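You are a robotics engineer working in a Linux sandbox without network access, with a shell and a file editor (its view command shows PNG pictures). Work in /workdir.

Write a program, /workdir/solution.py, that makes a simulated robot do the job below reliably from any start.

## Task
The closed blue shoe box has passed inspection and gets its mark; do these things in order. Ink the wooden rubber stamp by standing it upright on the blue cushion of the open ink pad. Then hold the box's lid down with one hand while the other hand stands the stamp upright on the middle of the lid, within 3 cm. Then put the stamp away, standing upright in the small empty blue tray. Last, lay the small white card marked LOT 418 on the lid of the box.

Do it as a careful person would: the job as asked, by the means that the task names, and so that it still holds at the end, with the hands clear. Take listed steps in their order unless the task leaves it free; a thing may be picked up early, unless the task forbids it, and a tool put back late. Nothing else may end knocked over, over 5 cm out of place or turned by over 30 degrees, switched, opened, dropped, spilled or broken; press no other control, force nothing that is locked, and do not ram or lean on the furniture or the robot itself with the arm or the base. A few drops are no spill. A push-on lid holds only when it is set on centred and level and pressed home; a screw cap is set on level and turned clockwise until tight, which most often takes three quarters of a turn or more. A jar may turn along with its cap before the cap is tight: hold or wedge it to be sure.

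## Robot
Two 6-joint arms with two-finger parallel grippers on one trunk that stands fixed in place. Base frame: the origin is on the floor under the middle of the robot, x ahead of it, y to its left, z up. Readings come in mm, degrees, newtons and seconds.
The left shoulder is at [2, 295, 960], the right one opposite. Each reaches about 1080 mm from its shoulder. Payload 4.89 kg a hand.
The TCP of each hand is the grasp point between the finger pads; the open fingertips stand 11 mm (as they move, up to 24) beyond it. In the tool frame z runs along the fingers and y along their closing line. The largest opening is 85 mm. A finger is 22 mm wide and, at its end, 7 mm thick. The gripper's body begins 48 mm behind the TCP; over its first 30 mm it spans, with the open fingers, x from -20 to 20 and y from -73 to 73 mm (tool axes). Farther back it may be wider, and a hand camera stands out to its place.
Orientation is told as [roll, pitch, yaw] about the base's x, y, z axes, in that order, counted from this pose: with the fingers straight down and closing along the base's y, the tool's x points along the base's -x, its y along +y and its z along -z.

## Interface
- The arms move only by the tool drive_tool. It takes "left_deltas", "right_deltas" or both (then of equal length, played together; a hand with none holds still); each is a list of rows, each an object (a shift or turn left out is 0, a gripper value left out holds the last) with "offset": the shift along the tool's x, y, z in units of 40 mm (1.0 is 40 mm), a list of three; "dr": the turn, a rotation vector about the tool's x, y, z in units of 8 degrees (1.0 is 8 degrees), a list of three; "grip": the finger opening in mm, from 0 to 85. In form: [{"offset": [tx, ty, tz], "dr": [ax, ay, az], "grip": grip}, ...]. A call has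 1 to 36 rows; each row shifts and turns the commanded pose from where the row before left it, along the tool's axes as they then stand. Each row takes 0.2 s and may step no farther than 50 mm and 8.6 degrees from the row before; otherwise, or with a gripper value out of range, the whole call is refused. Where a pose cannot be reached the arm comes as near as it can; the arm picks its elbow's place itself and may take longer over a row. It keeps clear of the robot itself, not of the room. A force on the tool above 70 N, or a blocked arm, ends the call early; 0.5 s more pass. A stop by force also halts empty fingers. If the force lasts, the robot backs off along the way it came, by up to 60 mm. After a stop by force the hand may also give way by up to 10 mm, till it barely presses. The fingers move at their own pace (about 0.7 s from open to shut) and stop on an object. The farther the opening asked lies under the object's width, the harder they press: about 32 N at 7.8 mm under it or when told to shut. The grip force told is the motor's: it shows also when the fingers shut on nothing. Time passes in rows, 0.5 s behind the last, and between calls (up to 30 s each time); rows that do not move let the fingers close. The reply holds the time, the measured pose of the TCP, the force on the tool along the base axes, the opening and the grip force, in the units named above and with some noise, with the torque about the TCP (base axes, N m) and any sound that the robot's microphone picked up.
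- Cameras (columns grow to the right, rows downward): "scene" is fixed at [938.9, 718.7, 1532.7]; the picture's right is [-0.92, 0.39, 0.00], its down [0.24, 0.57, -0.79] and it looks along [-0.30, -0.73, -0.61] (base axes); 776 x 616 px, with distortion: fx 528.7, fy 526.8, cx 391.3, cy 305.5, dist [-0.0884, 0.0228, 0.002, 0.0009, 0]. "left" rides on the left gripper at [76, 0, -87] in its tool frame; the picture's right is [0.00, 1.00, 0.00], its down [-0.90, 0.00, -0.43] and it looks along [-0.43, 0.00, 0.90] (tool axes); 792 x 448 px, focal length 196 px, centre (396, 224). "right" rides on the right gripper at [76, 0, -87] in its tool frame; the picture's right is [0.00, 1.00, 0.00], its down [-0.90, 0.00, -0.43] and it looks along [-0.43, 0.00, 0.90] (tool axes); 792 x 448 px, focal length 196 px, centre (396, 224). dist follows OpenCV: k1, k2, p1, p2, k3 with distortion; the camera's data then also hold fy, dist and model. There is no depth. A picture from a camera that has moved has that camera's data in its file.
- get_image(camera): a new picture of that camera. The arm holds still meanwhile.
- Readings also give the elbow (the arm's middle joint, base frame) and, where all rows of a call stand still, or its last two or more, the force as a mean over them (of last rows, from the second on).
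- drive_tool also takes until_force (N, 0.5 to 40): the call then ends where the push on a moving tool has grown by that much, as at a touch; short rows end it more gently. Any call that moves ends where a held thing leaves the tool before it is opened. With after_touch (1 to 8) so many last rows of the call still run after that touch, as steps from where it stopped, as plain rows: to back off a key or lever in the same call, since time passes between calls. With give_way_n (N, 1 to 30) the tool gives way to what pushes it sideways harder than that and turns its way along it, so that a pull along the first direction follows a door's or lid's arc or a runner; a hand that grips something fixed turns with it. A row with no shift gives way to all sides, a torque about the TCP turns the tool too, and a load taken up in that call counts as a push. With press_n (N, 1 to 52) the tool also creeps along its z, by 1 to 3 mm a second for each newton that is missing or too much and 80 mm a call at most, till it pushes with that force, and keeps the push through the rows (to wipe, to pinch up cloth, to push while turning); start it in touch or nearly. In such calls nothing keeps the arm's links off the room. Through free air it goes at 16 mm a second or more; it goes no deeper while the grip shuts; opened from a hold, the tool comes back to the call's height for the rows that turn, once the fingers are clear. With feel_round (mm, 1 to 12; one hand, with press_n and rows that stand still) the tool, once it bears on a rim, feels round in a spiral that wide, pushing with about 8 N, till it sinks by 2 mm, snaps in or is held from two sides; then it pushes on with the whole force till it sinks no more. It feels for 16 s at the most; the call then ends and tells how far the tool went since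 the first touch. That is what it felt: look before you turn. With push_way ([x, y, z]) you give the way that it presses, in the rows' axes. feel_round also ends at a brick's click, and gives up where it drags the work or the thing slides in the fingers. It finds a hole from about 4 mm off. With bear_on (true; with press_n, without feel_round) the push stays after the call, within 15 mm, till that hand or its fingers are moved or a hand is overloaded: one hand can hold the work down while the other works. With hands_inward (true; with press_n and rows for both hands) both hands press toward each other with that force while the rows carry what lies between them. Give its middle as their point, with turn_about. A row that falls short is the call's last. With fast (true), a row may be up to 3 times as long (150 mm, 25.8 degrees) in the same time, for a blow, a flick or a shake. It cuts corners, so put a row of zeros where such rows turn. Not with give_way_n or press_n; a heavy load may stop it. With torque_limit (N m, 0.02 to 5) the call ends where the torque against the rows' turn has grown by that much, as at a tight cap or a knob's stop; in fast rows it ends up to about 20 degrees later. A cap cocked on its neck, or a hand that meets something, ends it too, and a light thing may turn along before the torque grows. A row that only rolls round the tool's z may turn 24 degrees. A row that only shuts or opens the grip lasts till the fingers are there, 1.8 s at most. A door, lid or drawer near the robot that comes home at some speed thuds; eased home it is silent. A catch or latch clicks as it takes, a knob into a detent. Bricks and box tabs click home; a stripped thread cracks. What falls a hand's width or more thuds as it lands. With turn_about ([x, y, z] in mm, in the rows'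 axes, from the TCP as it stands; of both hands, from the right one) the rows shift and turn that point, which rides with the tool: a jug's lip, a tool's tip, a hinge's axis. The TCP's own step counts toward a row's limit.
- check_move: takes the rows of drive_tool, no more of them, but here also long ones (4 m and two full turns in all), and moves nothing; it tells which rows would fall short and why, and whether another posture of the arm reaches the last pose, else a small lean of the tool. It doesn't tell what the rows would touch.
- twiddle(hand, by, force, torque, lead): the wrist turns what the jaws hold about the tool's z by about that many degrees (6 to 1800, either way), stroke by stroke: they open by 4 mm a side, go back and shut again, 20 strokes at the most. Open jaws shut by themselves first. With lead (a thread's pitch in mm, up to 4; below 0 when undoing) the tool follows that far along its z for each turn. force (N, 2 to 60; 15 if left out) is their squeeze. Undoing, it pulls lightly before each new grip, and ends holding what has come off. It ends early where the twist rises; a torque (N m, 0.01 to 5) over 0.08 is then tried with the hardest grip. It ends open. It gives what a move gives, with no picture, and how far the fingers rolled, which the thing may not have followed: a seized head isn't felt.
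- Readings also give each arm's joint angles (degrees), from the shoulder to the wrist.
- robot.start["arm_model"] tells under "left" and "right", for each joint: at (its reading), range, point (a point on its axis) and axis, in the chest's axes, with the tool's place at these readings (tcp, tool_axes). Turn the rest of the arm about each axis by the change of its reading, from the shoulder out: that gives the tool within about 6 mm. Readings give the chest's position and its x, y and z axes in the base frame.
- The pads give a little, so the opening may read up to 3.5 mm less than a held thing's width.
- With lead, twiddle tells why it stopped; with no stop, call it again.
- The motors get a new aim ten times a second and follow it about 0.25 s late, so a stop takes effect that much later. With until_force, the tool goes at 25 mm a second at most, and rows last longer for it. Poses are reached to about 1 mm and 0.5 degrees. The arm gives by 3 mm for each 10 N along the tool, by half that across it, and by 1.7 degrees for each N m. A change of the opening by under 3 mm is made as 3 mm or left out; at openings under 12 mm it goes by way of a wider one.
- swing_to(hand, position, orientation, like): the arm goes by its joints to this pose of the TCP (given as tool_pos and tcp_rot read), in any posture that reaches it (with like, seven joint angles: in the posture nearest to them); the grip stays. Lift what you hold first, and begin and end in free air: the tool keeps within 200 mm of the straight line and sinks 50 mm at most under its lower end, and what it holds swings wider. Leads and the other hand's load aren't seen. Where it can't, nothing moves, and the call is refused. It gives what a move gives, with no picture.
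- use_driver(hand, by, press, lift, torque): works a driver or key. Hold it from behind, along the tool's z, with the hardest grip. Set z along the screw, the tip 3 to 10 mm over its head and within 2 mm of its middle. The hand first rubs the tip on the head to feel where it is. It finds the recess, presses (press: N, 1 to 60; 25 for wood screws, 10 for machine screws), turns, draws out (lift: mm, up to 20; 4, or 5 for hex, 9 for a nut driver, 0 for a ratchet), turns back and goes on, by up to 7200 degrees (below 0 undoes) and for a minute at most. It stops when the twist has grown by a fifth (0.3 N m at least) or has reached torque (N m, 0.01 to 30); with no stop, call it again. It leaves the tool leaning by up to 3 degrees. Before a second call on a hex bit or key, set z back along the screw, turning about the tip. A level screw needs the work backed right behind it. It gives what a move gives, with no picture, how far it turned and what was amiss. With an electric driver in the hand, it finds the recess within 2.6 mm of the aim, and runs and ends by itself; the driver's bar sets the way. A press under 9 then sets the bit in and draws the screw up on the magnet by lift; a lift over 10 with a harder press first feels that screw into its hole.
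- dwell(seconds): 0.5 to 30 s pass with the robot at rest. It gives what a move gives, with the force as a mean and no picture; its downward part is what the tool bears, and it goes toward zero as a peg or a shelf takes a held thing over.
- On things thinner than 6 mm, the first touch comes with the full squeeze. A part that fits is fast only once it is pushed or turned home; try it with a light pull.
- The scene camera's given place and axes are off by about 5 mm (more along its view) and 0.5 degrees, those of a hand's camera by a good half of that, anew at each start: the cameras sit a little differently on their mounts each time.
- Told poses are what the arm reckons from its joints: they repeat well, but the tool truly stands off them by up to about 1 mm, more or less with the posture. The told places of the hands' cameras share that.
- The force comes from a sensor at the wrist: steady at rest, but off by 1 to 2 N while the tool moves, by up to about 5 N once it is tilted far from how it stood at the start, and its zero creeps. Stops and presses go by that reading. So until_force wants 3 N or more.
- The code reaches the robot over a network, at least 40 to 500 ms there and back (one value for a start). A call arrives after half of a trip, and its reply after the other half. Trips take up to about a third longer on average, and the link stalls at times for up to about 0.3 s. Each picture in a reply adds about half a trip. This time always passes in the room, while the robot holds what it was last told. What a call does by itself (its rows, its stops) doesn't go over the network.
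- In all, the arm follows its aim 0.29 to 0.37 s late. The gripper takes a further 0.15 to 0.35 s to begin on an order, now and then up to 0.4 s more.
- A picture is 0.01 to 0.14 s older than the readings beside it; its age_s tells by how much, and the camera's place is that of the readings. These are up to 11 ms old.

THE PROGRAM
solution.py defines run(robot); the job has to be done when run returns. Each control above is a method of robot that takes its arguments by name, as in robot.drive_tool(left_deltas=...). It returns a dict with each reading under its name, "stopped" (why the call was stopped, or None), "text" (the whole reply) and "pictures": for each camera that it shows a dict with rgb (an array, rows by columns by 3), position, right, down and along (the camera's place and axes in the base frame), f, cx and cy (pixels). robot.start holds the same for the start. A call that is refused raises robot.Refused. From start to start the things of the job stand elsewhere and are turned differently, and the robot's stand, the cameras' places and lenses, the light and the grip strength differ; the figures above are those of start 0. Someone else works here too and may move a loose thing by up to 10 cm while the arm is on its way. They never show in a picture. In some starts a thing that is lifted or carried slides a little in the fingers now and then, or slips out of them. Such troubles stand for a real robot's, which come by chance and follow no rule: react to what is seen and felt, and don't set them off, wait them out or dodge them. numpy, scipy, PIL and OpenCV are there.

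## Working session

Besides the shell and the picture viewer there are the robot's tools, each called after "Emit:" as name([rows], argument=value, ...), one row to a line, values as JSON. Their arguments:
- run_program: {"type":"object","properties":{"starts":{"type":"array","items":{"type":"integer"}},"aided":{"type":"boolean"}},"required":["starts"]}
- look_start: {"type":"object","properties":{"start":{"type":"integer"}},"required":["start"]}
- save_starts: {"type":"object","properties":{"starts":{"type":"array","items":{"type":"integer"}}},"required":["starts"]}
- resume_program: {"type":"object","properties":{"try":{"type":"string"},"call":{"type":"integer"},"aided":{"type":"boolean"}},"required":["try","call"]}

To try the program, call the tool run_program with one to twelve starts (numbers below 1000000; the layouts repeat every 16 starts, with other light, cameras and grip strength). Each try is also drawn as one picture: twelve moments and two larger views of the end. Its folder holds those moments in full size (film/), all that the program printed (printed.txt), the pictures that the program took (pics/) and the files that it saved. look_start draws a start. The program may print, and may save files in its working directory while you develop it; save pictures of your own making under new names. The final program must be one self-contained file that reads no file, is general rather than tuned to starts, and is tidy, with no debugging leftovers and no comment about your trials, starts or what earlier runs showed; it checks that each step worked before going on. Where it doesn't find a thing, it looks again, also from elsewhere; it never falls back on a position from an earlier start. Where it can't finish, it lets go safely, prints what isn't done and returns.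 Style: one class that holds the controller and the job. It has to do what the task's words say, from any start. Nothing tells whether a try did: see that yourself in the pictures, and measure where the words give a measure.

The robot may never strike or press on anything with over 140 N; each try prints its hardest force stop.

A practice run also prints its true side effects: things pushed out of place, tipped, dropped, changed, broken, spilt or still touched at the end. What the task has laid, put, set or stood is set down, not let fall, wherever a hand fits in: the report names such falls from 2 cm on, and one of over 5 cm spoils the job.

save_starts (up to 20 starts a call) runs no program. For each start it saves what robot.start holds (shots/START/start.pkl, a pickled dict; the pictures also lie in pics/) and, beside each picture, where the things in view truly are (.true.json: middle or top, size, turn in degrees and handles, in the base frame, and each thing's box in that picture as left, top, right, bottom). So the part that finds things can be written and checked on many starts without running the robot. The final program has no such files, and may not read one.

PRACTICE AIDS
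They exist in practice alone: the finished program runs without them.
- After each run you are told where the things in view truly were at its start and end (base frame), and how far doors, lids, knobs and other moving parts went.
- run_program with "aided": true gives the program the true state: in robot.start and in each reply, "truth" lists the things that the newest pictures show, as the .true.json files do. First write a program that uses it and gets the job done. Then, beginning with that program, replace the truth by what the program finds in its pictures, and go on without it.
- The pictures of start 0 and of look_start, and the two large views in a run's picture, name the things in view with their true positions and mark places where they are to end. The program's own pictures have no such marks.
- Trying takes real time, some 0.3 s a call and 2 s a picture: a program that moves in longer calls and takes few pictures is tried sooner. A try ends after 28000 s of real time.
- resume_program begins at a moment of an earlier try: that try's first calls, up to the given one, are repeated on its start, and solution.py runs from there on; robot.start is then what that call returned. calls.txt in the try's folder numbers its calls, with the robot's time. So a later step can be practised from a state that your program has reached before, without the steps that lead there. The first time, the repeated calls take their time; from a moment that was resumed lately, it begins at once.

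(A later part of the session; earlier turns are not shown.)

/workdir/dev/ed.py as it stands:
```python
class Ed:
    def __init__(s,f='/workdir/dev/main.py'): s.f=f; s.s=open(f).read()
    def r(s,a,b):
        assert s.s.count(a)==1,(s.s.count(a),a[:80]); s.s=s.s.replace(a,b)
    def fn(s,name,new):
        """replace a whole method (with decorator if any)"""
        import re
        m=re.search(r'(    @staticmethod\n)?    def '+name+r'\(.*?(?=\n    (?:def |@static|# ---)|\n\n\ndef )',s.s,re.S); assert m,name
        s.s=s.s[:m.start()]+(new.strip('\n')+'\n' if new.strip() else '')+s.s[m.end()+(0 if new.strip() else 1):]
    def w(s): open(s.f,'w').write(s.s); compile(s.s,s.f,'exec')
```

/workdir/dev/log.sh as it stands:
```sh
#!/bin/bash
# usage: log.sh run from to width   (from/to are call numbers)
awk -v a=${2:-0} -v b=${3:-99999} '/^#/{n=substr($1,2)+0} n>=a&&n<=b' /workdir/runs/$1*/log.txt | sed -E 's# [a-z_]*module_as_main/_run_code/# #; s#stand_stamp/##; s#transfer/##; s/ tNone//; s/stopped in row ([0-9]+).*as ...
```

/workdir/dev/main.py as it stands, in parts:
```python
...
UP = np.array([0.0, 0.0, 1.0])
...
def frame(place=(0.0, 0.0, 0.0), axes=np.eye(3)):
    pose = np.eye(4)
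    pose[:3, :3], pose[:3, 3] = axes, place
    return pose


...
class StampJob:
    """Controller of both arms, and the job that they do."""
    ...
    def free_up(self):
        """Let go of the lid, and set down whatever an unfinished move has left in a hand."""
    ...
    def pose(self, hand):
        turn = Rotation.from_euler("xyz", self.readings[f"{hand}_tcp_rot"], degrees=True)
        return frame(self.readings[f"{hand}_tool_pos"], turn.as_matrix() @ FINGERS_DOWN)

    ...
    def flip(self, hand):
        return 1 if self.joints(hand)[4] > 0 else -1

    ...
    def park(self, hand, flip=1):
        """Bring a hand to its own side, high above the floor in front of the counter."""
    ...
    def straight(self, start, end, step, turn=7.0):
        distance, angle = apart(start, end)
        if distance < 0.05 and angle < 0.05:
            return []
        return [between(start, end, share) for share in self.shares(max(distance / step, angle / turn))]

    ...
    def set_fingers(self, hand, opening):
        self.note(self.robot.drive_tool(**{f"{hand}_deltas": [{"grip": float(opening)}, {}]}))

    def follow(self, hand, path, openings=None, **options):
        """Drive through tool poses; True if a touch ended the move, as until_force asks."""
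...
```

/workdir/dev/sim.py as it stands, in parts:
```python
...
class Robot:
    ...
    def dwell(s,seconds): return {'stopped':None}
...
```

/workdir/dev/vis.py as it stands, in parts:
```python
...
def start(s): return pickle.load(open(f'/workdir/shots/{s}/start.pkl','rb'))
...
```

Emit:
run_program(starts=[19,25,20,24,27,28,29,30,31,32], aided=true)

```text
start 19: the program ran to its end; ended at 257 s after 116 calls; force stops 0; side effects: none; picture: runs/010_start19/film.png
truly, at the start (base frame, mm): rubber stamp middle [732.0, 31.0, 899.0], turned 0.0 degrees; ink pad top [936.0, 3.0, 874.0], turned -62.0 degrees; box lid middle [884.0, -306.0, 972.0], turned -93.0 degrees; sachet tray top [801.0, 263.0, 863.0], turned 57.0 degrees; inspection card middle [804.0, 17.0, 860.0], turned 91.0 degrees
truly, at the end (base frame, mm): rubber stamp middle [796.0, 266.0, 903.0], turned -9.0 degrees; ink pad top [936.0, 3.0, 874.0], turned -62.0 degrees; box lid middle [884.0, -306.0, 972.0], turned -93.0 degrees; sachet tray top [801.0, 263.0, 863.0], turned 57.0 degrees; inspection card middle [880.0, -300.0, 990.0], turned 90.0 degrees
truly, parts that move: spray bottle trigger turns from 0 (shut) to 20 (open) degrees: -0 at the start, -0 to -0 on the way, -0 at the end; top packing bench drawer slides from 0 (shut) to 495 (open) mm: 0 at the start, 0 to 0 on the way, 0 at the end; left bench cupboard door turns from 0 (shut) to 108 (open) degrees: 0 at the start, 0 to 0 on the way, 0 at the end
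done: inking the stamp
done: stamping the lid
done: putting the stamp away
done: laying the card on the lid
truth: ['ink pad 6mm tilt0', 'box lid 5mm tilt0', 'sachet tray 6mm tilt0']

start 25: the program ran to its end; ended at 264 s after 122 calls; force stops 0; side effects: none; picture: runs/010_start25/film.png
truly, at the start (base frame, mm): rubber stamp middle [712.0, 118.0, 899.0], turned 0.0 degrees; ink pad top [837.0, 51.0, 874.0], turned -96.0 degrees; box lid middle [710.0, -260.0, 972.0], turned -120.0 degrees; sachet tray top [812.0, 357.0, 864.0], turned -21.0 degrees; inspection card middle [641.0, 235.0, 860.0], turned 98.0 degrees; shoe box middle [710.0, -260.0, 923.0], turned -120.0 degrees
truly, at the end (base frame, mm): rubber stamp middle [811.0, 361.0, 904.0], turned -50.0 degrees; ink pad top [837.0, 51.0, 874.0], turned -96.0 degrees; box lid middle [710.0, -260.0, 972.0], turned -120.0 degrees; sachet tray top [812.0, 357.0, 864.0], turned -21.0 degrees; inspection card middle [711.0, -262.0, 990.0], turned 85.0 degrees; shoe box middle [710.0, -260.0, 923.0], turned -120.0 degrees
truly, parts that move: spray bottle trigger turns from 0 (shut) to 20 (open) degrees: -0 at the start, -0 to -0 on the way, -0 at the end; detector switch turns from 0 (shut) to 90 (open) degrees: 0 at the start, 0 to 0 on the way, 0 at the end; top packing bench drawer slides from 0 (shut) to 495 (open) mm: 0 at the start, 0 to 0 on the way, 0 at the end; left bench cupboard door turns from 0 (shut) to 108 (open) degrees: 0 at the start, 0 to 0 on the way, 0 at the end
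done: inking the stamp
done: stamping the lid
done: putting the stamp away
done: laying the card on the lid
truth: ['ink pad 2mm tilt0', 'box lid 5mm tilt0', 'sachet tray 4mm tilt1']

start 20: the program ran to its end; ended at 254 s after 122 calls; force stops 0; side effects: none; picture: runs/010_start20/film.png
truly, at the start (base frame, mm): rubber stamp middle [711.0, 104.0, 899.0], turned 0.0 degrees; ink pad top [818.0, 1.0, 874.0], turned -114.0 degrees; box lid middle [749.0, -276.0, 972.0], turned -168.0 degrees; sachet tray top [979.0, 254.0, 863.0], turned 19.0 degrees; inspection card middle [684.0, -39.0, 860.0], turned 115.0 degrees; shoe box middle [749.0, -276.0, 923.0], turned -168.0 degrees
truly, at the end (base frame, mm): rubber stamp middle [980.0, 253.0, 903.0], turned 87.0 degrees; ink pad top [818.0, 1.0, 874.0], turned -114.0 degrees; box lid middle [749.0, -276.0, 972.0], turned -168.0 degrees; sachet tray top [979.0, 254.0, 863.0], turned 19.0 degrees; inspection card middle [745.0, -270.0, 990.0], turned 109.0 degrees; shoe box middle [749.0, -276.0, 923.0], turned -168.0 degrees
truly, parts that move: spray bottle trigger turns from 0 (shut) to 20 (open) degrees: -0 at the start, -0 to -0 on the way, -0 at the end; left bench cupboard door turns from 0 (shut) to 108 (open) degrees: 0 at the start, 0 to 0 on the way, 0 at the end
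done: inking the stamp
done: stamping the lid
done: putting the stamp away
done: laying the card on the lid
truth: ['ink pad 4mm tilt0', 'box lid 6mm tilt0', 'sachet tray 1mm tilt0']

start 24: the program ran to its end; ended at 271 s after 123 calls; force stops 0; side effects: none; picture: runs/010_start24/film.png
truly, at the start (base frame, mm): rubber stamp middle [723.0, 59.0, 899.0], turned 0.0 degrees; ink pad top [888.0, 15.0, 874.0], turned -121.0 degrees; box lid middle [799.0, -236.0, 972.0], turned 171.0 degrees; sachet tray top [776.0, 258.0, 863.0], turned 150.0 degrees; inspection card middle [630.0, -23.0, 860.0], turned 109.0 degrees; sachet tray middle [776.0, 258.0, 875.0], turned -120.0 degrees
truly, at the end (base frame, mm): rubber stamp middle [775.0, 256.0, 903.0], turned 71.0 degrees; ink pad top [888.0, 15.0, 874.0], turned -121.0 degrees; box lid middle [799.0, -236.0, 972.0], turned 171.0 degrees; sachet tray top [776.0, 258.0, 863.0], turned 150.0 degrees; inspection card middle [793.0, -231.0, 990.0], turned 101.0 degrees; sachet tray middle [776.0, 258.0, 875.0], turned -120.0 degrees
truly, parts that move: spray bottle trigger turns from 0 (shut) to 20 (open) degrees: -0 at the start, -0 to -0 on the way, -0 at the end; left bench cupboard door turns from 0 (shut) to 108 (open) degrees: 0 at the start, 0 to 0 on the way, 0 at the end
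done: inking the stamp
done: stamping the lid
done: putting the stamp away
done: laying the card on the lid
truth: ['ink pad 1mm tilt0', 'box lid 2mm tilt0', 'sachet tray 2mm tilt0']

start 27: the program ran to its end; ended at 234 s after 114 calls; force stops 0; side effects: none; picture: runs/010_start27/film.png
truly, at the start (base frame, mm): rubber stamp middle [683.0, 109.0, 899.0], turned 0.0 degrees; ink pad top [864.0, 29.0, 874.0], turned -51.0 degrees; box lid middle [746.0, -195.0, 972.0], turned -168.0 degrees; sachet tray top [888.0, 266.0, 863.0], turned -59.0 degrees; inspection card middle [652.0, 193.0, 860.0], turned -102.0 degrees; shoe box middle [746.0, -195.0, 923.0], turned -168.0 degrees
truly, at the end (base frame, mm): rubber stamp middle [885.0, 262.0, 903.0], turned 168.0 degrees; ink pad top [864.0, 29.0, 874.0], turned -51.0 degrees; box lid middle [746.0, -195.0, 972.0], turned -168.0 degrees; sachet tray top [888.0, 266.0, 863.0], turned -59.0 degrees; inspection card middle [743.0, -197.0, 990.0], turned -113.0 degrees; shoe box middle [746.0, -195.0, 923.0], turned -168.0 degrees
truly, parts that move: spray bottle trigger turns from 0 (shut) to 20 (open) degrees: -0 at the start, -0 to -0 on the way, -0 at the end; top packing bench drawer slides from 0 (shut) to 495 (open) mm: 0 at the start, 0 to 0 on the way, 0 at the end
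done: inking the stamp
done: stamping the lid
done: putting the stamp away
done: laying the card on the lid
truth: ['ink pad 4mm tilt0', 'box lid 3mm tilt0', 'sachet tray 5mm tilt0']

start 28: the program ran to its end; ended at 276 s after 131 calls; force stops 0; side effects: none; picture: runs/010_start28/film.png
truly, at the start (base frame, mm): rubber stamp middle [721.0, 125.0, 899.0], turned 0.0 degrees; ink pad top [856.0, 0.0, 874.0], turned -112.0 degrees; box lid middle [772.0, -341.0, 972.0], turned -160.0 degrees; sachet tray top [655.0, 309.0, 863.0], turned -28.0 degrees; inspection card middle [677.0, -23.0, 860.0], turned 70.0 degrees
truly, at the end (base frame, mm): rubber stamp middle [655.0, 312.0, 903.0], turned -25.0 degrees; ink pad top [856.0, 0.0, 874.0], turned -112.0 degrees; box lid middle [772.0, -341.0, 972.0], turned -160.0 degrees; sachet tray top [655.0, 309.0, 863.0], turned -28.0 degrees; inspection card middle [770.0, -347.0, 990.0], turned 67.0 degrees; sachet tray middle [655.0, 309.0, 875.0], turned 62.0 degrees
truly, parts that move: spray bottle trigger turns from 0 (shut) to 20 (open) degrees: -0 at the start, -0 to -0 on the way, -0 at the end; left bench cupboard door turns from 0 (shut) to 108 (open) degrees: 0 at the start, 0 to 0 on the way, 0 at the end
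done: inking the stamp
done: stamping the lid
putting the stamp away: stopped in row 18 (right hand): the held thing left the tool; the commanded pose is now the measured one
done: putting the stamp away
done: laying the card on the lid
truth: ['ink pad 4mm tilt0', 'box lid 5mm tilt0', 'sachet tray 3mm tilt0']

start 29: the program ran to its end; ended at 237 s after 116 calls; force stops 0; side effects: none; picture: runs/010_start29/film.png
truly, at the start (base frame, mm): rubber stamp middle [866.0, 168.0, 899.0], turned 0.0 degrees; ink pad top [925.0, 77.0, 874.0], turned -97.0 degrees; box lid middle [790.0, -232.0, 972.0], turned -118.0 degrees; sachet tray top [894.0, 316.0, 863.0], turned 114.0 degrees; inspection card middle [677.0, 103.0, 860.0], turned 88.0 degrees
truly, at the end (base frame, mm): rubber stamp middle [890.0, 315.0, 903.0], turned 96.0 degrees; ink pad top [925.0, 77.0, 874.0], turned -97.0 degrees; box lid middle [790.0, -232.0, 972.0], turned -118.0 degrees; sachet tray top [894.0, 316.0, 863.0], turned 114.0 degrees; inspection card middle [785.0, -224.0, 990.0], turned 78.0 degrees
truly, parts that move: spray bottle trigger turns from 0 (shut) to 20 (open) degrees: -0 at the start, -0 to -0 on the way, -0 at the end; detector switch turns from 0 (shut) to 90 (open) degrees: 0 at the start, 0 to 0 on the way, 0 at the end; left bench cupboard door turns from 0 (shut) to 108 (open) degrees: 0 at the start, 0 to 0 on the way, 0 at the end; top packing bench drawer slides from 0 (shut) to 495 (open) mm: 0 at the start, 0 to 0 on the way, 0 at the end
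done: inking the stamp
done: stamping the lid
done: putting the stamp away
done: laying the card on the lid
truth: ['ink pad 2mm tilt0', 'box lid 10mm tilt0', 'sachet tray 4mm tilt0']

start 30: the program ran to its end; ended at 258 s after 122 calls; force stops 0; side effects: none; picture: runs/010_start30/film.png
truly, at the start (base frame, mm): rubber stamp middle [782.0, 62.0, 899.0], turned 0.0 degrees; ink pad top [929.0, 52.0, 874.0], turned -113.0 degrees; box lid middle [758.0, -236.0, 972.0], turned 47.0 degrees; sachet tray top [976.0, 341.0, 863.0], turned -69.0 degrees; inspection card middle [675.0, 144.0, 860.0], turned 116.0 degrees; shoe box middle [758.0, -236.0, 923.0], turned 47.0 degrees
truly, at the end (base frame, mm): rubber stamp middle [976.0, 343.0, 903.0], turned 87.0 degrees; ink pad top [929.0, 52.0, 874.0], turned -113.0 degrees; box lid middle [758.0, -236.0, 972.0], turned 47.0 degrees; sachet tray top [976.0, 341.0, 863.0], turned -69.0 degrees; inspection card middle [761.0, -230.0, 990.0], turned 103.0 degrees; shoe box middle [758.0, -236.0, 923.0], turned 47.0 degrees
truly, parts that move: spray bottle trigger turns from 0 (shut) to 20 (open) degrees: -0 at the start, -0 to -0 on the way, -0 at the end; left bench cupboard door turns from 0 (shut) to 108 (open) degrees: 0 at the start, 0 to 0 on the way, 0 at the end; top packing bench drawer slides from 0 (shut) to 495 (open) mm: 0 at the start, 0 to 0 on the way, 0 at the end
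done: inking the stamp
done: stamping the lid
done: putting the stamp away
done: laying the card on the lid
clearing the right hand: it found no way there; nothing moved
truth: ['ink pad 2mm tilt0', 'box lid 6mm tilt0', 'sachet tray 2mm tilt0']

start 31: the program ran to its end; ended at 239 s after 116 calls; force stops 0; side effects: none; picture: runs/010_start31/film.png
truly, at the start (base frame, mm): rubber stamp middle [753.0, 117.0, 899.0], turned 0.0 degrees; ink pad top [922.0, 85.0, 874.0], turned 24.0 degrees; box lid middle [779.0, -200.0, 972.0], turned -88.0 degrees; sachet tray top [791.0, 346.0, 863.0], turned -79.0 degrees; inspection card middle [720.0, 50.0, 860.0], turned 0.0 degrees; sachet tray middle [791.0, 346.0, 875.0], turned 11.0 degrees
truly, at the end (base frame, mm): rubber stamp middle [792.0, 347.0, 903.0], turned 53.0 degrees; ink pad top [922.0, 85.0, 874.0], turned 24.0 degrees; box lid middle [779.0, -200.0, 972.0], turned -88.0 degrees; sachet tray top [791.0, 346.0, 863.0], turned -79.0 degrees; inspection card middle [804.0, -191.0, 990.0], turned 2.0 degrees
truly, parts that move: spray bottle trigger turns from 0 (shut) to 20 (open) degrees: -0 at the start, -0 to -0 on the way, -0 at the end; detector switch turns from 0 (shut) to 90 (open) degrees: 0 at the start, 0 to 0 on the way, 0 at the end; left bench cupboard door turns from 0 (shut) to 108 (open) degrees: 0 at the start, 0 to 0 on the way, 0 at the end
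done: inking the stamp
done: stamping the lid
done: putting the stamp away
done: laying the card on the lid
truth: ['ink pad 1mm tilt0', 'box lid 3mm tilt0', 'sachet tray 1mm tilt0']

start 32: the program ran to its end; ended at 316 s after 142 calls; force stops 0; side effects: none; picture: runs/010_start32/film.png
truly, at the start (base frame, mm): rubber stamp middle [894.0, 282.0, 899.0], turned 0.0 degrees; ink pad top [962.0, 57.0, 874.0], turned 36.0 degrees; box lid middle [755.0, -243.0, 972.0], turned 98.0 degrees; sachet tray top [709.0, 269.0, 863.0], turned -161.0 degrees; inspection card middle [702.0, -4.0, 860.0], turned -93.0 degrees; shoe box middle [755.0, -243.0, 923.0], turned 98.0 degrees
truly, at the end (base frame, mm): rubber stamp middle [708.0, 268.0, 903.0], turned 35.0 degrees; ink pad top [962.0, 57.0, 874.0], turned 36.0 degrees; box lid middle [755.0, -243.0, 972.0], turned 98.0 degrees; sachet tray top [709.0, 269.0, 863.0], turned -161.0 degrees; inspection card middle [757.0, -235.0, 990.0], turned -96.0 degrees; sachet tray middle [709.0, 269.0, 875.0], turned -71.0 degrees; shoe box middle [755.0, -243.0, 923.0], turned 98.0 degrees
truly, parts that move: spray bottle trigger turns from 0 (shut) to 20 (open) degrees: -0 at the start, -0 to -0 on the way, -0 at the end; top packing bench drawer slides from 0 (shut) to 495 (open) mm: 0 at the start, 0 to 0 on the way, 0 at the end; left bench cupboard door turns from 0 (shut) to 108 (open) degrees: 0 at the start, 0 to 0 on the way, 0 at the end
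done: inking the stamp
done: stamping the lid
done: putting the stamp away
done: laying the card on the lid
truth: ['ink pad 2mm tilt0', 'box lid 5mm tilt0', 'sachet tray 1mm tilt0']
```

```bash
cd /workdir/dev; ./log.sh 010_start28 54 85 200; echo; ./log.sh 010_start30 112 130 220; echo; ./log.sh 010_start31 92 116 200
```

```text
#54 t111.9 free_up/release_lid/park/travel  l 23r p[443.4,302,1210.9] F[0.9,0.2,-0.3] o0.0 q[-3,-14,92,78,90,-3] 
     plan_transfer 0.7s ('right','tray',[70,155,180])
#55 t114.0 pick_stamp/travel  r 3r p[765.3,-369.4,1115.1] F[-1.3,-0.3,-0.4] o62.3 q[-15,23,70,95,65,95] 
#56 pick_stamp/confirm right 
     look 0.1s box d(-2,1,1deg); pad d(-2,2,1deg); stamp d(-2,1,0deg) true[777,-342,1028]
#57 t115.7 pick_stamp/glide  r 3r p[769.4,-356.8,1088.7] F[-1.6,-0.6,0.6] o62.3 q[-14,24,73,99,65,96] 
#58 t117.7 pick_stamp/glide  r 6r p[775.1,-340,1051.7] F[-1.6,-0.4,0.1] o62.3 q[-13,26,76,105,65,98] 
#59 pick_stamp/confirm right 
     look 0.1s box d(-2,1,1deg); pad d(-3,2,1deg); stamp d(-1,2,1deg) true[777,-342,1028]
#60 t119.8 pick_stamp/set_fingers  r 2r p[774.9,-340.5,1052] F[-1.9,0.3,0.9] o30.4 q[-13,26,76,105,65,98] 
#61 t121.6 pick_stamp/glide  r 5r p[774.6,-340.4,1076.9] F[-1.5,-0.5,0.2] o30.4 q[-13,25,73,101,65,98] 
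#62 t125.9 carry_stamp/lower_stamp/travel  r 36r p[723.8,-68.6,1077.3] F[-1.9,-0.7,0.1] o0.0 q[11,25,75,114,69,123] stopped in row 18 (right hand): the held thing left the tool; the commanded pose is 
>>> putting the stamp away: stopped in row 18 (right hand): the held thing left the tool; the commanded pose is now the measured one
#63 survey left 
     look 0.4s tray d(-4,4,1deg); stamp d(-2,2,0deg) true[643,-36,900]
     plan_transfer 3.0s ('left','tray',[150,170,180])
#64 t132.8 park/travel  r 13r p[499.5,-300.3,1209.9] F[-1.3,1,0] o0.0 q[-2,-18,102,104,89,128] 
#65 t134.8 pick_stamp/travel/set_fingers  l 2r p[443.6,301.9,1210.9] F[0.2,0.5,-0.4] o61.9 q[-2,-14,92,78,90,-3] 
#66 t138.8 pick_stamp/travel  l 16r p[651.9,-39.8,989.8] F[0,-1.8,1.2] o61.9 q[28,43,50,84,90,-2] 
#67 pick_stamp/confirm left 
     look 0.1s tray d(-4,3,1deg); stamp d(-3,1,0deg) true[643,-36,900]
#68 t140.5 pick_stamp/glide  l 3r p[647,-38.4,962.1] F[0.9,-0.3,1.1] o61.9 q[28,43,55,88,90,-2] 
#69 t142.5 pick_stamp/glide  l 6r p[639.9,-35.5,922.2] F[0.4,-0.3,0.8] o61.9 q[28,43,61,94,90,-2] 
#70 pick_stamp/confirm left 
     look 0.1s stamp d(-3,0,1deg) true[643,-36,900]
#71 t144.5 pick_stamp/set_fingers  l 2r p[639.7,-35.7,922.5] F[0.6,-0.5,0.8] o30.8 q[28,43,61,94,90,-2] 
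#72 t146.3 pick_stamp/glide  l 5r p[639.8,-35.8,947.4] F[0.9,-0.5,0] o30.8 q[28,42,59,91,90,-2] 
#73 t152.2 carry_stamp/lower_stamp/travel  l 25r p[651.8,312.6,968.5] F[1.4,-1.2,-0.5] o30.8 q[-3,22,87,99,90,-1] 
#74 carry_stamp/lower_stamp/unmoved left 
     look 0.1s tray d(-2,2,0deg)
      held: off [3,0,1] tilt 0 yaw -1
#75 t153.5 carry_stamp/lower_stamp/travel  l 1r p[653.2,311.9,969.4] F[0.7,-0.1,-0.9] o30.8 q[-2,22,87,99,90,-1] 
#76 t155.1 carry_stamp/lower_stamp/touch_down/glide  l 4r p[652.3,311.1,946] F[0.8,-0.3,-0.1] o30.8 q[-2,23,89,102,90,-1] 
#77 t157.5 carry_stamp/lower_stamp/touch_down/feel  l 13r p[652.4,311.2,925.9] F[-0.1,-0.9,1.5] o30.8 q[-2,24,91,105,90,-1] TOUCH9
#78 carry_stamp/lower_stamp/unmoved left 
     look 0.1s tray d(-1,2,0deg)
      held: off [2,1,1] tilt 0 yaw -2
#79 t159.4 carry_stamp/let_go/set_fingers  l 2r p[652.4,311.3,926] F[0.4,-0.7,0.7] o61.9 q[-2,24,91,105,90,-1] 
#80 t161.8 carry_stamp/let_go/glide  l 8r p[664.1,311.7,995] F[0.2,-0.2,-0.3] o61.9 q[-3,23,82,95,90,-1] 
#81 carry_stamp left 
     look 0.1s tray d(-1,1,0deg); stamp d(-2,-1,1deg) true[655,312,903]
>>> done: putting the stamp away
#82 find_card/see_card left 
     see_card 0.6s True m.93/- card d(1,3,1deg) true[677,-19,860] edge 581.8 over -54.4
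#83 t166.2 find_card/viewpoints  l 13r p[563.2,-16.2,1063.8] F[-1.6,3.7,0] o61.9 q[35,15,96,136,107,32] 
#84 find_card/see_card left 
     see_card 1.0s True m.90/-/.91/.91 card d(-1,-1,1deg) true[677,-19,860] edge 578.4 over -56.0
     plan_slide 0.1s ('left',array([ 13.,-20.,  0.]))
#85 t169.5 slide_card/travel/set_fingers  l 2r p[563,-16.1,1063.9] F[-1.7,3.8,-0.1] o0.0 q[35,15,96,136,107,32] 

#112 put_card_down/unmoved right 
     look 0.1s box d(-1,6,-0deg)
#113 t238.6 put_card_down/feel  r 8r p[728.1,-230.7,1030.5] F[-1.6,-1.7,0.9] o0.4 q[7,20,90,-6,-96,-87] 
#114 t240.2 put_card_down/set_fingers  r 2r p[728.1,-230.7,1030.4] F[-1.7,-1.7,0.9] o12.1 q[7,20,90,-6,-96,-87] 
#115 t243.8 put_card_down  r 14r p[735.3,-230,1026.7] F[-1.2,-1.3,0.3] o36.1 q[6,29,70,-36,-94,-86] 
#116 t246.4 put_card_down/glide  r 9r p[691,-230.8,1027.7] F[-0.5,-1.3,0.2] o36.1 q[7,23,79,-33,-95,-86] 
#117 t248.6 put_card_down/glide  r 7r p[661.1,-229.8,1087] F[-1.3,-1.2,-0.1] o36.1 q[8,18,77,-40,-96,-85] 
#118 find_card/see_card left 
     see_card 1.0s False m-/.66/.66/.66 card d(-6,6,-1deg) true[761,-230,990] edge 628.2 over -89.2
#119 find_card/see_card right 
     see_card 1.0s True m-/.83/.84/.84 card d(1,1,0deg) true[761,-230,990] edge 629.6 over -94.8
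>>> done: laying the card on the lid
#120 t253.1 clear_away/park/travel  r 7r p[539.7,-280.7,1179.1] F[-1.6,-1.8,0.2] o36.1 q[1,-14,107,-17,-91,-89] 
>>> clearing the right hand: it found no way there; nothing moved
#121 t257.7 clear_away/park  r 0r p[439.5,-300.1,1209.9] F[0.1,0.1,0.1] o36.1 q[-2,-15,93,78,90,-2] 
>>> truth: ['ink pad 2mm tilt0','box lid 6mm tilt0','sachet tray 2mm tilt0']

#92 pinch_card/watch_card/see_card left 
     see_card 0.9s False m.87/-/.86/.86 card d(1,-1,-0deg) true[646,50,860] edge 628.2 over 32.9
#93 t191.9 pinch_card/watch_card/viewpoints  l 17r p[735.9,208.3,1008.9] F[-2.2,-1.2,2.8] o62.5 q[-6,43,55,62,52,41] 
#94 pinch_card/watch_card/see_card left 
     see_card 1.0s True m.77/-/.78/.78 card d(0,2,0deg) true[646,50,860] edge 630.0 over 35.8
#95 t193.9 pinch_card/glide  r 1r p[531.8,42.5,861.5] F[-0.7,1.8,1] o30.0 q[47,39,108,57,-131,-90] 
#96 t195.2 pinch_card/glide  r 3r p[557,45.2,861.6] F[-0.9,1.7,0.9] o30.0 q[45,40,106,56,-129,-90] 
#97 t199.4 pinch_card/feel  r 19r p[605.7,49.6,861.9] F[-1.2,1.7,0.8] o30.0 q[41,42,100,52,-125,-90] TOUCH18
#98 t200.3 pinch_card/glide  r 1r p[602.5,49.8,862.1] F[-0.8,2,1.3] o30.0 q[41,42,101,53,-126,-90] 
#99 pinch_card/watch_card/see_card left 
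     see_card 1.0s True m.65/-/.69/.69 card d(-0,2,1deg) true[646,50,860] edge 629.9 over 36.3
#100 t203.2 pinch_card/set_fingers  r 2r p[602.5,49.7,862] F[-1,2.2,0.8] o0.4 q[41,42,101,53,-126,-90] 
#101 t204.3 pinch_card/glide  r 2r p[603.2,48.9,869.1] F[0,1.8,0] o0.4 q[41,41,101,52,-125,-90] 
#102 t205.8 pinch_card/glide  r 4r p[616.8,49.3,885.4] F[-0.7,1.8,1.1] o0.4 q[40,40,99,49,-124,-90] 
#103 t208.1 pinch_card/glide  r 8r p[637.9,49.7,946.5] F[-0.6,2.1,0.4] o0.4 q[39,36,96,41,-123,-90] 
#104 pinch_card/sees_held_card left 
     sees_held_card 0.3s True m.77
#105 t212.4 put_card_down/park/travel  l 16r p[439.3,299.8,1209.9] F[-0.1,-0.4,-0.5] o62.5 q[-2,-15,93,78,90,-2] 
#106 t218.2 put_card_down/travel  r 25r p[738.7,-193.8,1054.6] F[0.3,1.2,1.3] o0.4 q[11,22,82,-12,-100,-85] 
#107 put_card_down/unmoved right 
     look 0.1s box d(-2,1,0deg)
#108 t220.6 put_card_down/feel  r 7r p[739.6,-192.8,1037.1] F[-0.1,1.3,2.4] o0.7 q[11,23,84,-9,-100,-85] 
#109 t222.1 put_card_down/set_fingers  r 2r p[739.5,-192.8,1037] F[0.1,1,1.9] o11.8 q[11,23,84,-9,-100,-85] 
#110 t225.6 put_card_down  r 14r p[746.7,-192.8,1027.2] F[0.1,0.4,1] o34.8 q[10,33,65,-38,-97,-83] 
#111 t228.1 put_card_down/glide  r 9r p[702.3,-192.8,1027.6] F[0.7,0.3,0.4] o34.8 q[11,27,74,-35,-98,-82] 
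#112 t230.2 put_card_down/glide  r 7r p[672.7,-192.9,1087] F[0.1,0.7,0.3] o34.8 q[12,22,71,-43,-98,-82] 
#113 find_card/see_card left 
     see_card 1.0s False m-/-/-/- card d(-27,-7,-8deg) true[804,-191,990] edge 629.9 over -92.9
#114 find_card/see_card right 
     see_card 1.0s True m-/.85/.85/.85 card d(-4,-0,-1deg) true[804,-191,990] edge 627.1 over -118.2
>>> done: laying the card on the lid
#115 t234.6 clear_away/park/travel  r 7r p[540.3,-280.8,1179.7] F[0.2,1.6,0.4] o34.8 q[1,-14,106,-17,-91,-90] 
#116 t239.0 clear_away/park  r 0r p[439.9,-299.8,1210] F[-0.4,0.4,-0.6] o34.8 q[-2,-15,93,78,90,-2] 
>>> truth: ['ink pad 1mm tilt0','box lid 3mm tilt0','sachet tray 1mm tilt0']
```

View /workdir/runs/010_start28/film.png

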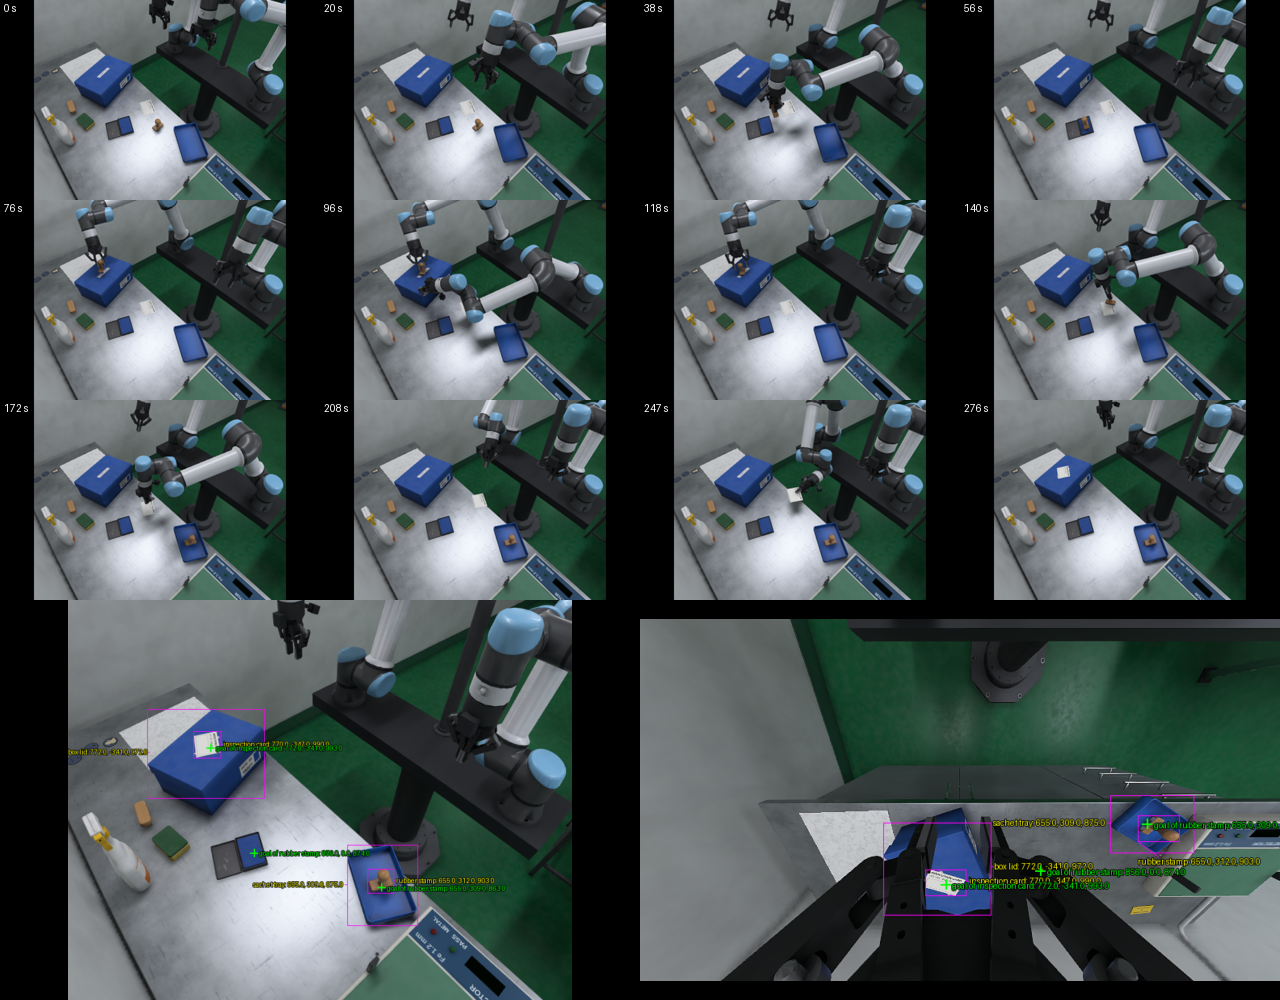

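```bash
cd /workdir/dev; cat > e3.py <<'E'
from ed import Ed
e=Ed()
e.r('''        self.free_up()
        self.park(hand)
''','''        self.free_up()
        self.park(hand, self.flip(hand))
''')
e.w()
E
./py e3.py
cat > drop.py <<'E'


# ---- development only: open the fingers part way through some carries, to practise the recovery
_run0=run
def run(robot):
    rng=np.random.default_rng(int(abs(np.sum(robot.start['pictures']['scene']['position']))*1000))
    plan={'stamp':set(rng.choice(3,2,replace=False)+np.array([0,0])),'card':{0} if rng.random()<DROP_CARD else set()}
    plan['stamp']={k+i for i,k in enumerate(sorted(plan['stamp']))} if DROP_STAMP else set()
    count={'stamp':0,'card':0}; follow=StampJob.follow
    def dropping(self,hand,path,*a,**k):
        if self.load[hand] and len(path)>=12 and not a and not k:
            name=self.load[hand][0]; n=count[name]; count[name]+=1
            if n in plan[name]:
                follow(self,hand,path[:rng.integers(2,len(path)-1)])
                at=(self.pose(hand)@self.load[hand][1])[:3,3].round().tolist()
                self.load[hand]=None; self.set_fingers(hand,40.0); self.robot.dwell(seconds=1.0)
                if name=='card': self.follow(hand,self.straight(self.pose(hand),self.pose(hand)@frame(-45*UP),45.0))
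                self.set_fingers(hand,0.0)
                raise RuntimeError(f'TEST DROP {name} {hand} at {at}')
        return follow(self,hand,path,*a,**k)
    StampJob.follow=dropping
    _run0(robot)
E
(cat main.py tail.py; echo "DROP_STAMP, DROP_CARD = 1, 0.0"; cat drop.py) > ../solution.py
```

```text
(no output)
```

Emit:
run_program(starts=[33,34,35,36,37,38,39,40], aided=true)

```text
start 33: the program ran to its end; ended at 1158 s after 453 calls; force stops 0; side effects: stamp tipped; stamp was dropped, not set down; picture: runs/011_start33/film.png
truly, at the start (base frame, mm): rubber stamp middle [814.0, 200.0, 899.0], turned 0.0 degrees; ink pad top [945.0, 52.0, 874.0], turned -41.0 degrees; box lid middle [777.0, -208.0, 972.0], turned 172.0 degrees; sachet tray top [953.0, 357.0, 863.0], turned 135.0 degrees; inspection card middle [676.0, 143.0, 860.0], turned -20.0 degrees; shoe box middle [777.0, -208.0, 923.0], turned 172.0 degrees
truly, at the end (base frame, mm): rubber stamp middle [992.0, 100.0, 884.0], turned 161.0 degrees; ink pad top [946.0, 52.0, 874.0], turned -41.0 degrees; box lid middle [777.0, -208.0, 972.0], turned 172.0 degrees; sachet tray top [958.0, 362.0, 863.0], turned 136.0 degrees; inspection card middle [676.0, 143.0, 860.0], turned -20.0 degrees
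truly, parts that move: spray bottle trigger turns from 0 (shut) to 20 (open) degrees: -0 at the start, -0 to -0 on the way, -0 at the end
inking the stamp: stopped in row 5 (left hand): the held thing left the tool; the commanded pose is now the measured one
inking the stamp: TEST DROP stamp left at [868.0, 148.0, 906.0]
inking the stamp: stopped in row 15 (left hand): the held thing left the tool; the commanded pose is now the measured one
inking the stamp: the stamp is not standing on the pad
done: inking the stamp
stamping the lid: TEST DROP stamp left at [941.0, 56.0, 974.0]
stamping the lid: not found: stamp
stamping the lid: not found: stamp
stamping the lid: not found: stamp
stamping the lid: not found: stamp
stamping the lid: not found: stamp
stamping the lid: not found: stamp
stamping the lid: not found: stamp
not done: stamping the lid, putting the stamp away, laying the card on the lid
truth: ['ink pad 10mm tilt0', 'ink pad 2mm tilt0']

start 34: the program ran to its end; ended at 270 s after 137 calls; force stops 0; side effects: none; picture: runs/011_start34/film.png
truly, at the start (base frame, mm): rubber stamp middle [746.0, 203.0, 899.0], turned 0.0 degrees; ink pad top [893.0, 99.0, 874.0], turned -134.0 degrees; box lid middle [755.0, -217.0, 972.0], turned 0.0 degrees; sachet tray top [842.0, 332.0, 863.0], turned -68.0 degrees; inspection card middle [613.0, 167.0, 860.0], turned -98.0 degrees; sachet tray middle [842.0, 332.0, 875.0], turned 22.0 degrees; shoe box middle [755.0, -217.0, 923.0], turned 0.0 degrees
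truly, at the end (base frame, mm): rubber stamp middle [839.0, 329.0, 903.0], turned 63.0 degrees; ink pad top [893.0, 99.0, 874.0], turned -134.0 degrees; box lid middle [755.0, -217.0, 972.0], turned 0.0 degrees; sachet tray top [842.0, 332.0, 863.0], turned -68.0 degrees; inspection card middle [748.0, -215.0, 990.0], turned -106.0 degrees; shoe box middle [755.0, -217.0, 923.0], turned 0.0 degrees
truly, parts that move: spray bottle trigger turns from 0 (shut) to 20 (open) degrees: -0 at the start, -0 to -0 on the way, -0 at the end; left bench cupboard door turns from 0 (shut) to 108 (open) degrees: 0 at the start, 0 to 0 on the way, 0 at the end
inking the stamp: TEST DROP stamp left at [790.0, 173.0, 888.0]
done: inking the stamp
done: stamping the lid
done: putting the stamp away
done: laying the card on the lid
truth: ['ink pad 3mm tilt0', 'box lid 6mm tilt0', 'sachet tray 4mm tilt0']

start 35: the program ran to its end; ended at 260 s after 127 calls; force stops 0; side effects: stamp tipped; stamp was dropped, not set down; picture: runs/011_start35/film.png
truly, at the start (base frame, mm): rubber stamp middle [732.0, 31.0, 899.0], turned 0.0 degrees; ink pad top [936.0, 3.0, 874.0], turned -62.0 degrees; box lid middle [884.0, -306.0, 972.0], turned -93.0 degrees; sachet tray top [801.0, 263.0, 863.0], turned 57.0 degrees; inspection card middle [804.0, 17.0, 860.0], turned 91.0 degrees
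truly, at the end (base frame, mm): rubber stamp middle [781.0, 303.0, 880.0], turned -84.0 degrees; ink pad top [936.0, 3.0, 874.0], turned -62.0 degrees; box lid middle [884.0, -306.0, 972.0], turned -93.0 degrees; sachet tray top [801.0, 263.0, 863.0], turned 57.0 degrees; inspection card middle [805.0, 17.0, 860.0], turned 91.0 degrees
truly, parts that move: spray bottle trigger turns from 0 (shut) to 20 (open) degrees: -0 at the start, -0 to -0 on the way, -0 at the end
inking the stamp: TEST DROP stamp right at [744.0, 27.0, 888.0]
done: inking the stamp
done: stamping the lid
putting the stamp away: TEST DROP stamp right at [806.0, 237.0, 1013.0]
putting the stamp away: no grip on the stamp is in reach
putting the stamp away: no grip on the stamp is in reach
putting the stamp away: no grip on the stamp is in reach
putting the stamp away: no grip on the stamp is in reach
putting the stamp away: no grip on the stamp is in reach
putting the stamp away: no grip on the stamp is in reach
putting the stamp away: no grip on the stamp is in reach
not done: putting the stamp away, laying the card on the lid
truth: ['ink pad 3mm tilt0', 'box lid 4mm tilt0']

start 36: the program ran to its end; ended at 981 s after 404 calls; force stops 0; side effects: stamp tipped; stamp was dropped, not set down; picture: runs/011_start36/film.png
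truly, at the start (base frame, mm): rubber stamp middle [711.0, 104.0, 899.0], turned 0.0 degrees; ink pad top [818.0, 1.0, 874.0], turned -114.0 degrees; box lid middle [749.0, -276.0, 972.0], turned -168.0 degrees; sachet tray top [979.0, 254.0, 863.0], turned 19.0 degrees; inspection card middle [684.0, -39.0, 860.0], turned 115.0 degrees; shoe box middle [749.0, -276.0, 923.0], turned -168.0 degrees
truly, at the end (base frame, mm): rubber stamp middle [934.0, -24.0, 877.0], turned 81.0 degrees; ink pad top [818.0, 1.0, 874.0], turned -114.0 degrees; box lid middle [749.0, -276.0, 972.0], turned -168.0 degrees; sachet tray top [979.0, 254.0, 863.0], turned 19.0 degrees; inspection card middle [684.0, -39.0, 860.0], turned 115.0 degrees; shoe box middle [749.0, -276.0, 923.0], turned -168.0 degrees
truly, parts that move: spray bottle trigger turns from 0 (shut) to 20 (open) degrees: -0 at the start, -0 to -0 on the way, -0 at the end
done: inking the stamp
stamping the lid: TEST DROP stamp right at [814.0, -9.0, 1014.0]
stamping the lid: not found: stamp
stamping the lid: not found: stamp
stamping the lid: not found: stamp
stamping the lid: not found: stamp
stamping the lid: not found: stamp
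stamping the lid: not found: stamp
stamping the lid: not found: stamp
not done: stamping the lid, putting the stamp away, laying the card on the lid
truth: ['ink pad 1mm tilt0']

start 37: the program ran to its end; ended at 641 s after 232 calls; force stops 0; side effects: stamp tipped; picture: runs/011_start37/film.png
truly, at the start (base frame, mm): rubber stamp middle [808.0, 171.0, 899.0], turned 0.0 degrees; ink pad top [927.0, 135.0, 874.0], turned -177.0 degrees; box lid middle [750.0, -327.0, 972.0], turned 102.0 degrees; sachet tray top [1036.0, 319.0, 863.0], turned 45.0 degrees; inspection card middle [748.0, -23.0, 860.0], turned 56.0 degrees; shoe box middle [750.0, -327.0, 923.0], turned 102.0 degrees
truly, at the end (base frame, mm): rubber stamp middle [771.0, -237.0, 1005.0], turned -18.0 degrees; ink pad top [927.0, 135.0, 874.0], turned -177.0 degrees; box lid middle [750.0, -327.0, 972.0], turned 102.0 degrees; sachet tray top [1036.0, 319.0, 863.0], turned 45.0 degrees; inspection card middle [748.0, -23.0, 860.0], turned 56.0 degrees; shoe box middle [750.0, -327.0, 923.0], turned 102.0 degrees
truly, parts that move: spray bottle trigger turns from 0 (shut) to 20 (open) degrees: -0 at the start, -0 to -0 on the way, -0 at the end
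done: inking the stamp
stamping the lid: TEST DROP stamp left at [762.0, -313.0, 1015.0]
stamping the lid: stopped in row 5 (left hand): the held thing left the tool; the commanded pose is now the measured one
stamping the lid: the stamp is not where it was seen
stamping the lid: the stamp is not where it was seen
stamping the lid: the stamp is not where it was seen
stamping the lid: the stamp is not where it was seen
stamping the lid: the stamp is not where it was seen
stamping the lid: the stamp is not where it was seen
not done: stamping the lid, putting the stamp away, laying the card on the lid
truth: ['ink pad 2mm tilt0']

start 38: the program ran to its end; ended at 784 s after 321 calls; force stops 0; side effects: stamp tipped; stamp on the floor; stamp was dropped, not set down; picture: runs/011_start38/film.png
truly, at the start (base frame, mm): rubber stamp middle [784.0, 163.0, 899.0], turned 0.0 degrees; ink pad top [899.0, 16.0, 874.0], turned -10.0 degrees; box lid middle [722.0, -229.0, 972.0], turned 27.0 degrees; sachet tray top [1013.0, 398.0, 863.0], turned 91.0 degrees; inspection card middle [730.0, 59.0, 860.0], turned -163.0 degrees; shoe box middle [722.0, -229.0, 923.0], turned 27.0 degrees
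truly, at the end (base frame, mm): ink pad top [899.0, 16.0, 874.0], turned -10.0 degrees; box lid middle [722.0, -229.0, 972.0], turned 27.0 degrees; sachet tray top [1013.0, 398.0, 863.0], turned 91.0 degrees; inspection card middle [730.0, 59.0, 860.0], turned -163.0 degrees; shoe box middle [722.0, -229.0, 923.0], turned 27.0 degrees
truly, parts that move: spray bottle trigger turns from 0 (shut) to 20 (open) degrees: -0 at the start, -0 to -0 on the way, -0 at the end
done: inking the stamp
stamping the lid: TEST DROP stamp right at [743.0, -192.0, 1013.0]
stamping the lid: stopped in row 17 (right hand): the held thing left the tool; the commanded pose is now the measured one
stamping the lid: the stamp is not where it was seen
stamping the lid: not found: stamp
stamping the lid: not found: stamp
stamping the lid: not found: stamp
stamping the lid: not found: stamp
stamping the lid: not found: stamp
not done: stamping the lid, putting the stamp away, laying the card on the lid
truth: ['ink pad 3mm tilt0']

start 39: the program ran to its end; ended at 998 s after 388 calls; force stops 0; side effects: stamp tipped; stamp was dropped, not set down; picture: runs/011_start39/film.png
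truly, at the start (base frame, mm): rubber stamp middle [776.0, 102.0, 899.0], turned 0.0 degrees; ink pad top [888.0, 40.0, 874.0], turned -168.0 degrees; box lid middle [710.0, -366.0, 972.0], turned -136.0 degrees; sachet tray top [979.0, 275.0, 863.0], turned -17.0 degrees; inspection card middle [717.0, -91.0, 860.0], turned 160.0 degrees; shoe box middle [710.0, -366.0, 923.0], turned -136.0 degrees
truly, at the end (base frame, mm): rubber stamp middle [970.0, 116.0, 882.0], turned -24.0 degrees; ink pad top [888.0, 40.0, 874.0], turned -167.0 degrees; box lid middle [710.0, -366.0, 972.0], turned -136.0 degrees; sachet tray top [981.0, 272.0, 863.0], turned -16.0 degrees; inspection card middle [717.0, -91.0, 860.0], turned 160.0 degrees; shoe box middle [710.0, -366.0, 923.0], turned -136.0 degrees
truly, parts that move: top packing bench drawer slides from 0 (shut) to 495 (open) mm: 0 at the start, 0 to 0 on the way, 0 at the end; spray bottle trigger turns from 0 (shut) to 20 (open) degrees: -0 at the start, -0 to -0 on the way, -0 at the end; detector switch turns from 0 (shut) to 90 (open) degrees: 0 at the start, 0 to 0 on the way, 0 at the end
done: inking the stamp
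stamping the lid: TEST DROP stamp right at [885.0, 42.0, 1006.0]
stamping the lid: not found: stamp
stamping the lid: not found: stamp
stamping the lid: not found: stamp
stamping the lid: not found: stamp
stamping the lid: not found: stamp
stamping the lid: not found: stamp
stamping the lid: not found: stamp
not done: stamping the lid, putting the stamp away, laying the card on the lid
truth: ['ink pad 1mm tilt0']

start 40: the program ran to its end; ended at 250 s after 134 calls; force stops 0; side effects: none; picture: runs/011_start40/film.png
truly, at the start (base frame, mm): rubber stamp middle [723.0, 59.0, 899.0], turned 0.0 degrees; ink pad top [888.0, 15.0, 874.0], turned -121.0 degrees; box lid middle [799.0, -236.0, 972.0], turned 171.0 degrees; sachet tray top [776.0, 258.0, 863.0], turned 150.0 degrees; inspection card middle [630.0, -23.0, 860.0], turned 109.0 degrees; shoe box middle [799.0, -236.0, 923.0], turned 171.0 degrees
truly, at the end (base frame, mm): rubber stamp middle [776.0, 256.0, 903.0], turned 79.0 degrees; ink pad top [888.0, 15.0, 874.0], turned -121.0 degrees; box lid middle [799.0, -236.0, 972.0], turned 171.0 degrees; sachet tray top [776.0, 258.0, 863.0], turned 150.0 degrees; inspection card middle [793.0, -230.0, 990.0], turned 103.0 degrees; shoe box middle [799.0, -236.0, 923.0], turned 171.0 degrees; sachet tray middle [776.0, 258.0, 875.0], turned -120.0 degrees
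truly, parts that move: spray bottle trigger turns from 0 (shut) to 20 (open) degrees: -0 at the start, -0 to -0 on the way, -0 at the end; left bench cupboard door turns from 0 (shut) to 108 (open) degrees: 0 at the start, 0 to 0 on the way, 0 at the end
inking the stamp: TEST DROP stamp left at [783.0, 63.0, 906.0]
done: inking the stamp
done: stamping the lid
done: putting the stamp away
done: laying the card on the lid
truth: ['ink pad 1mm tilt0', 'box lid 6mm tilt0', 'sachet tray 2mm tilt0']
```

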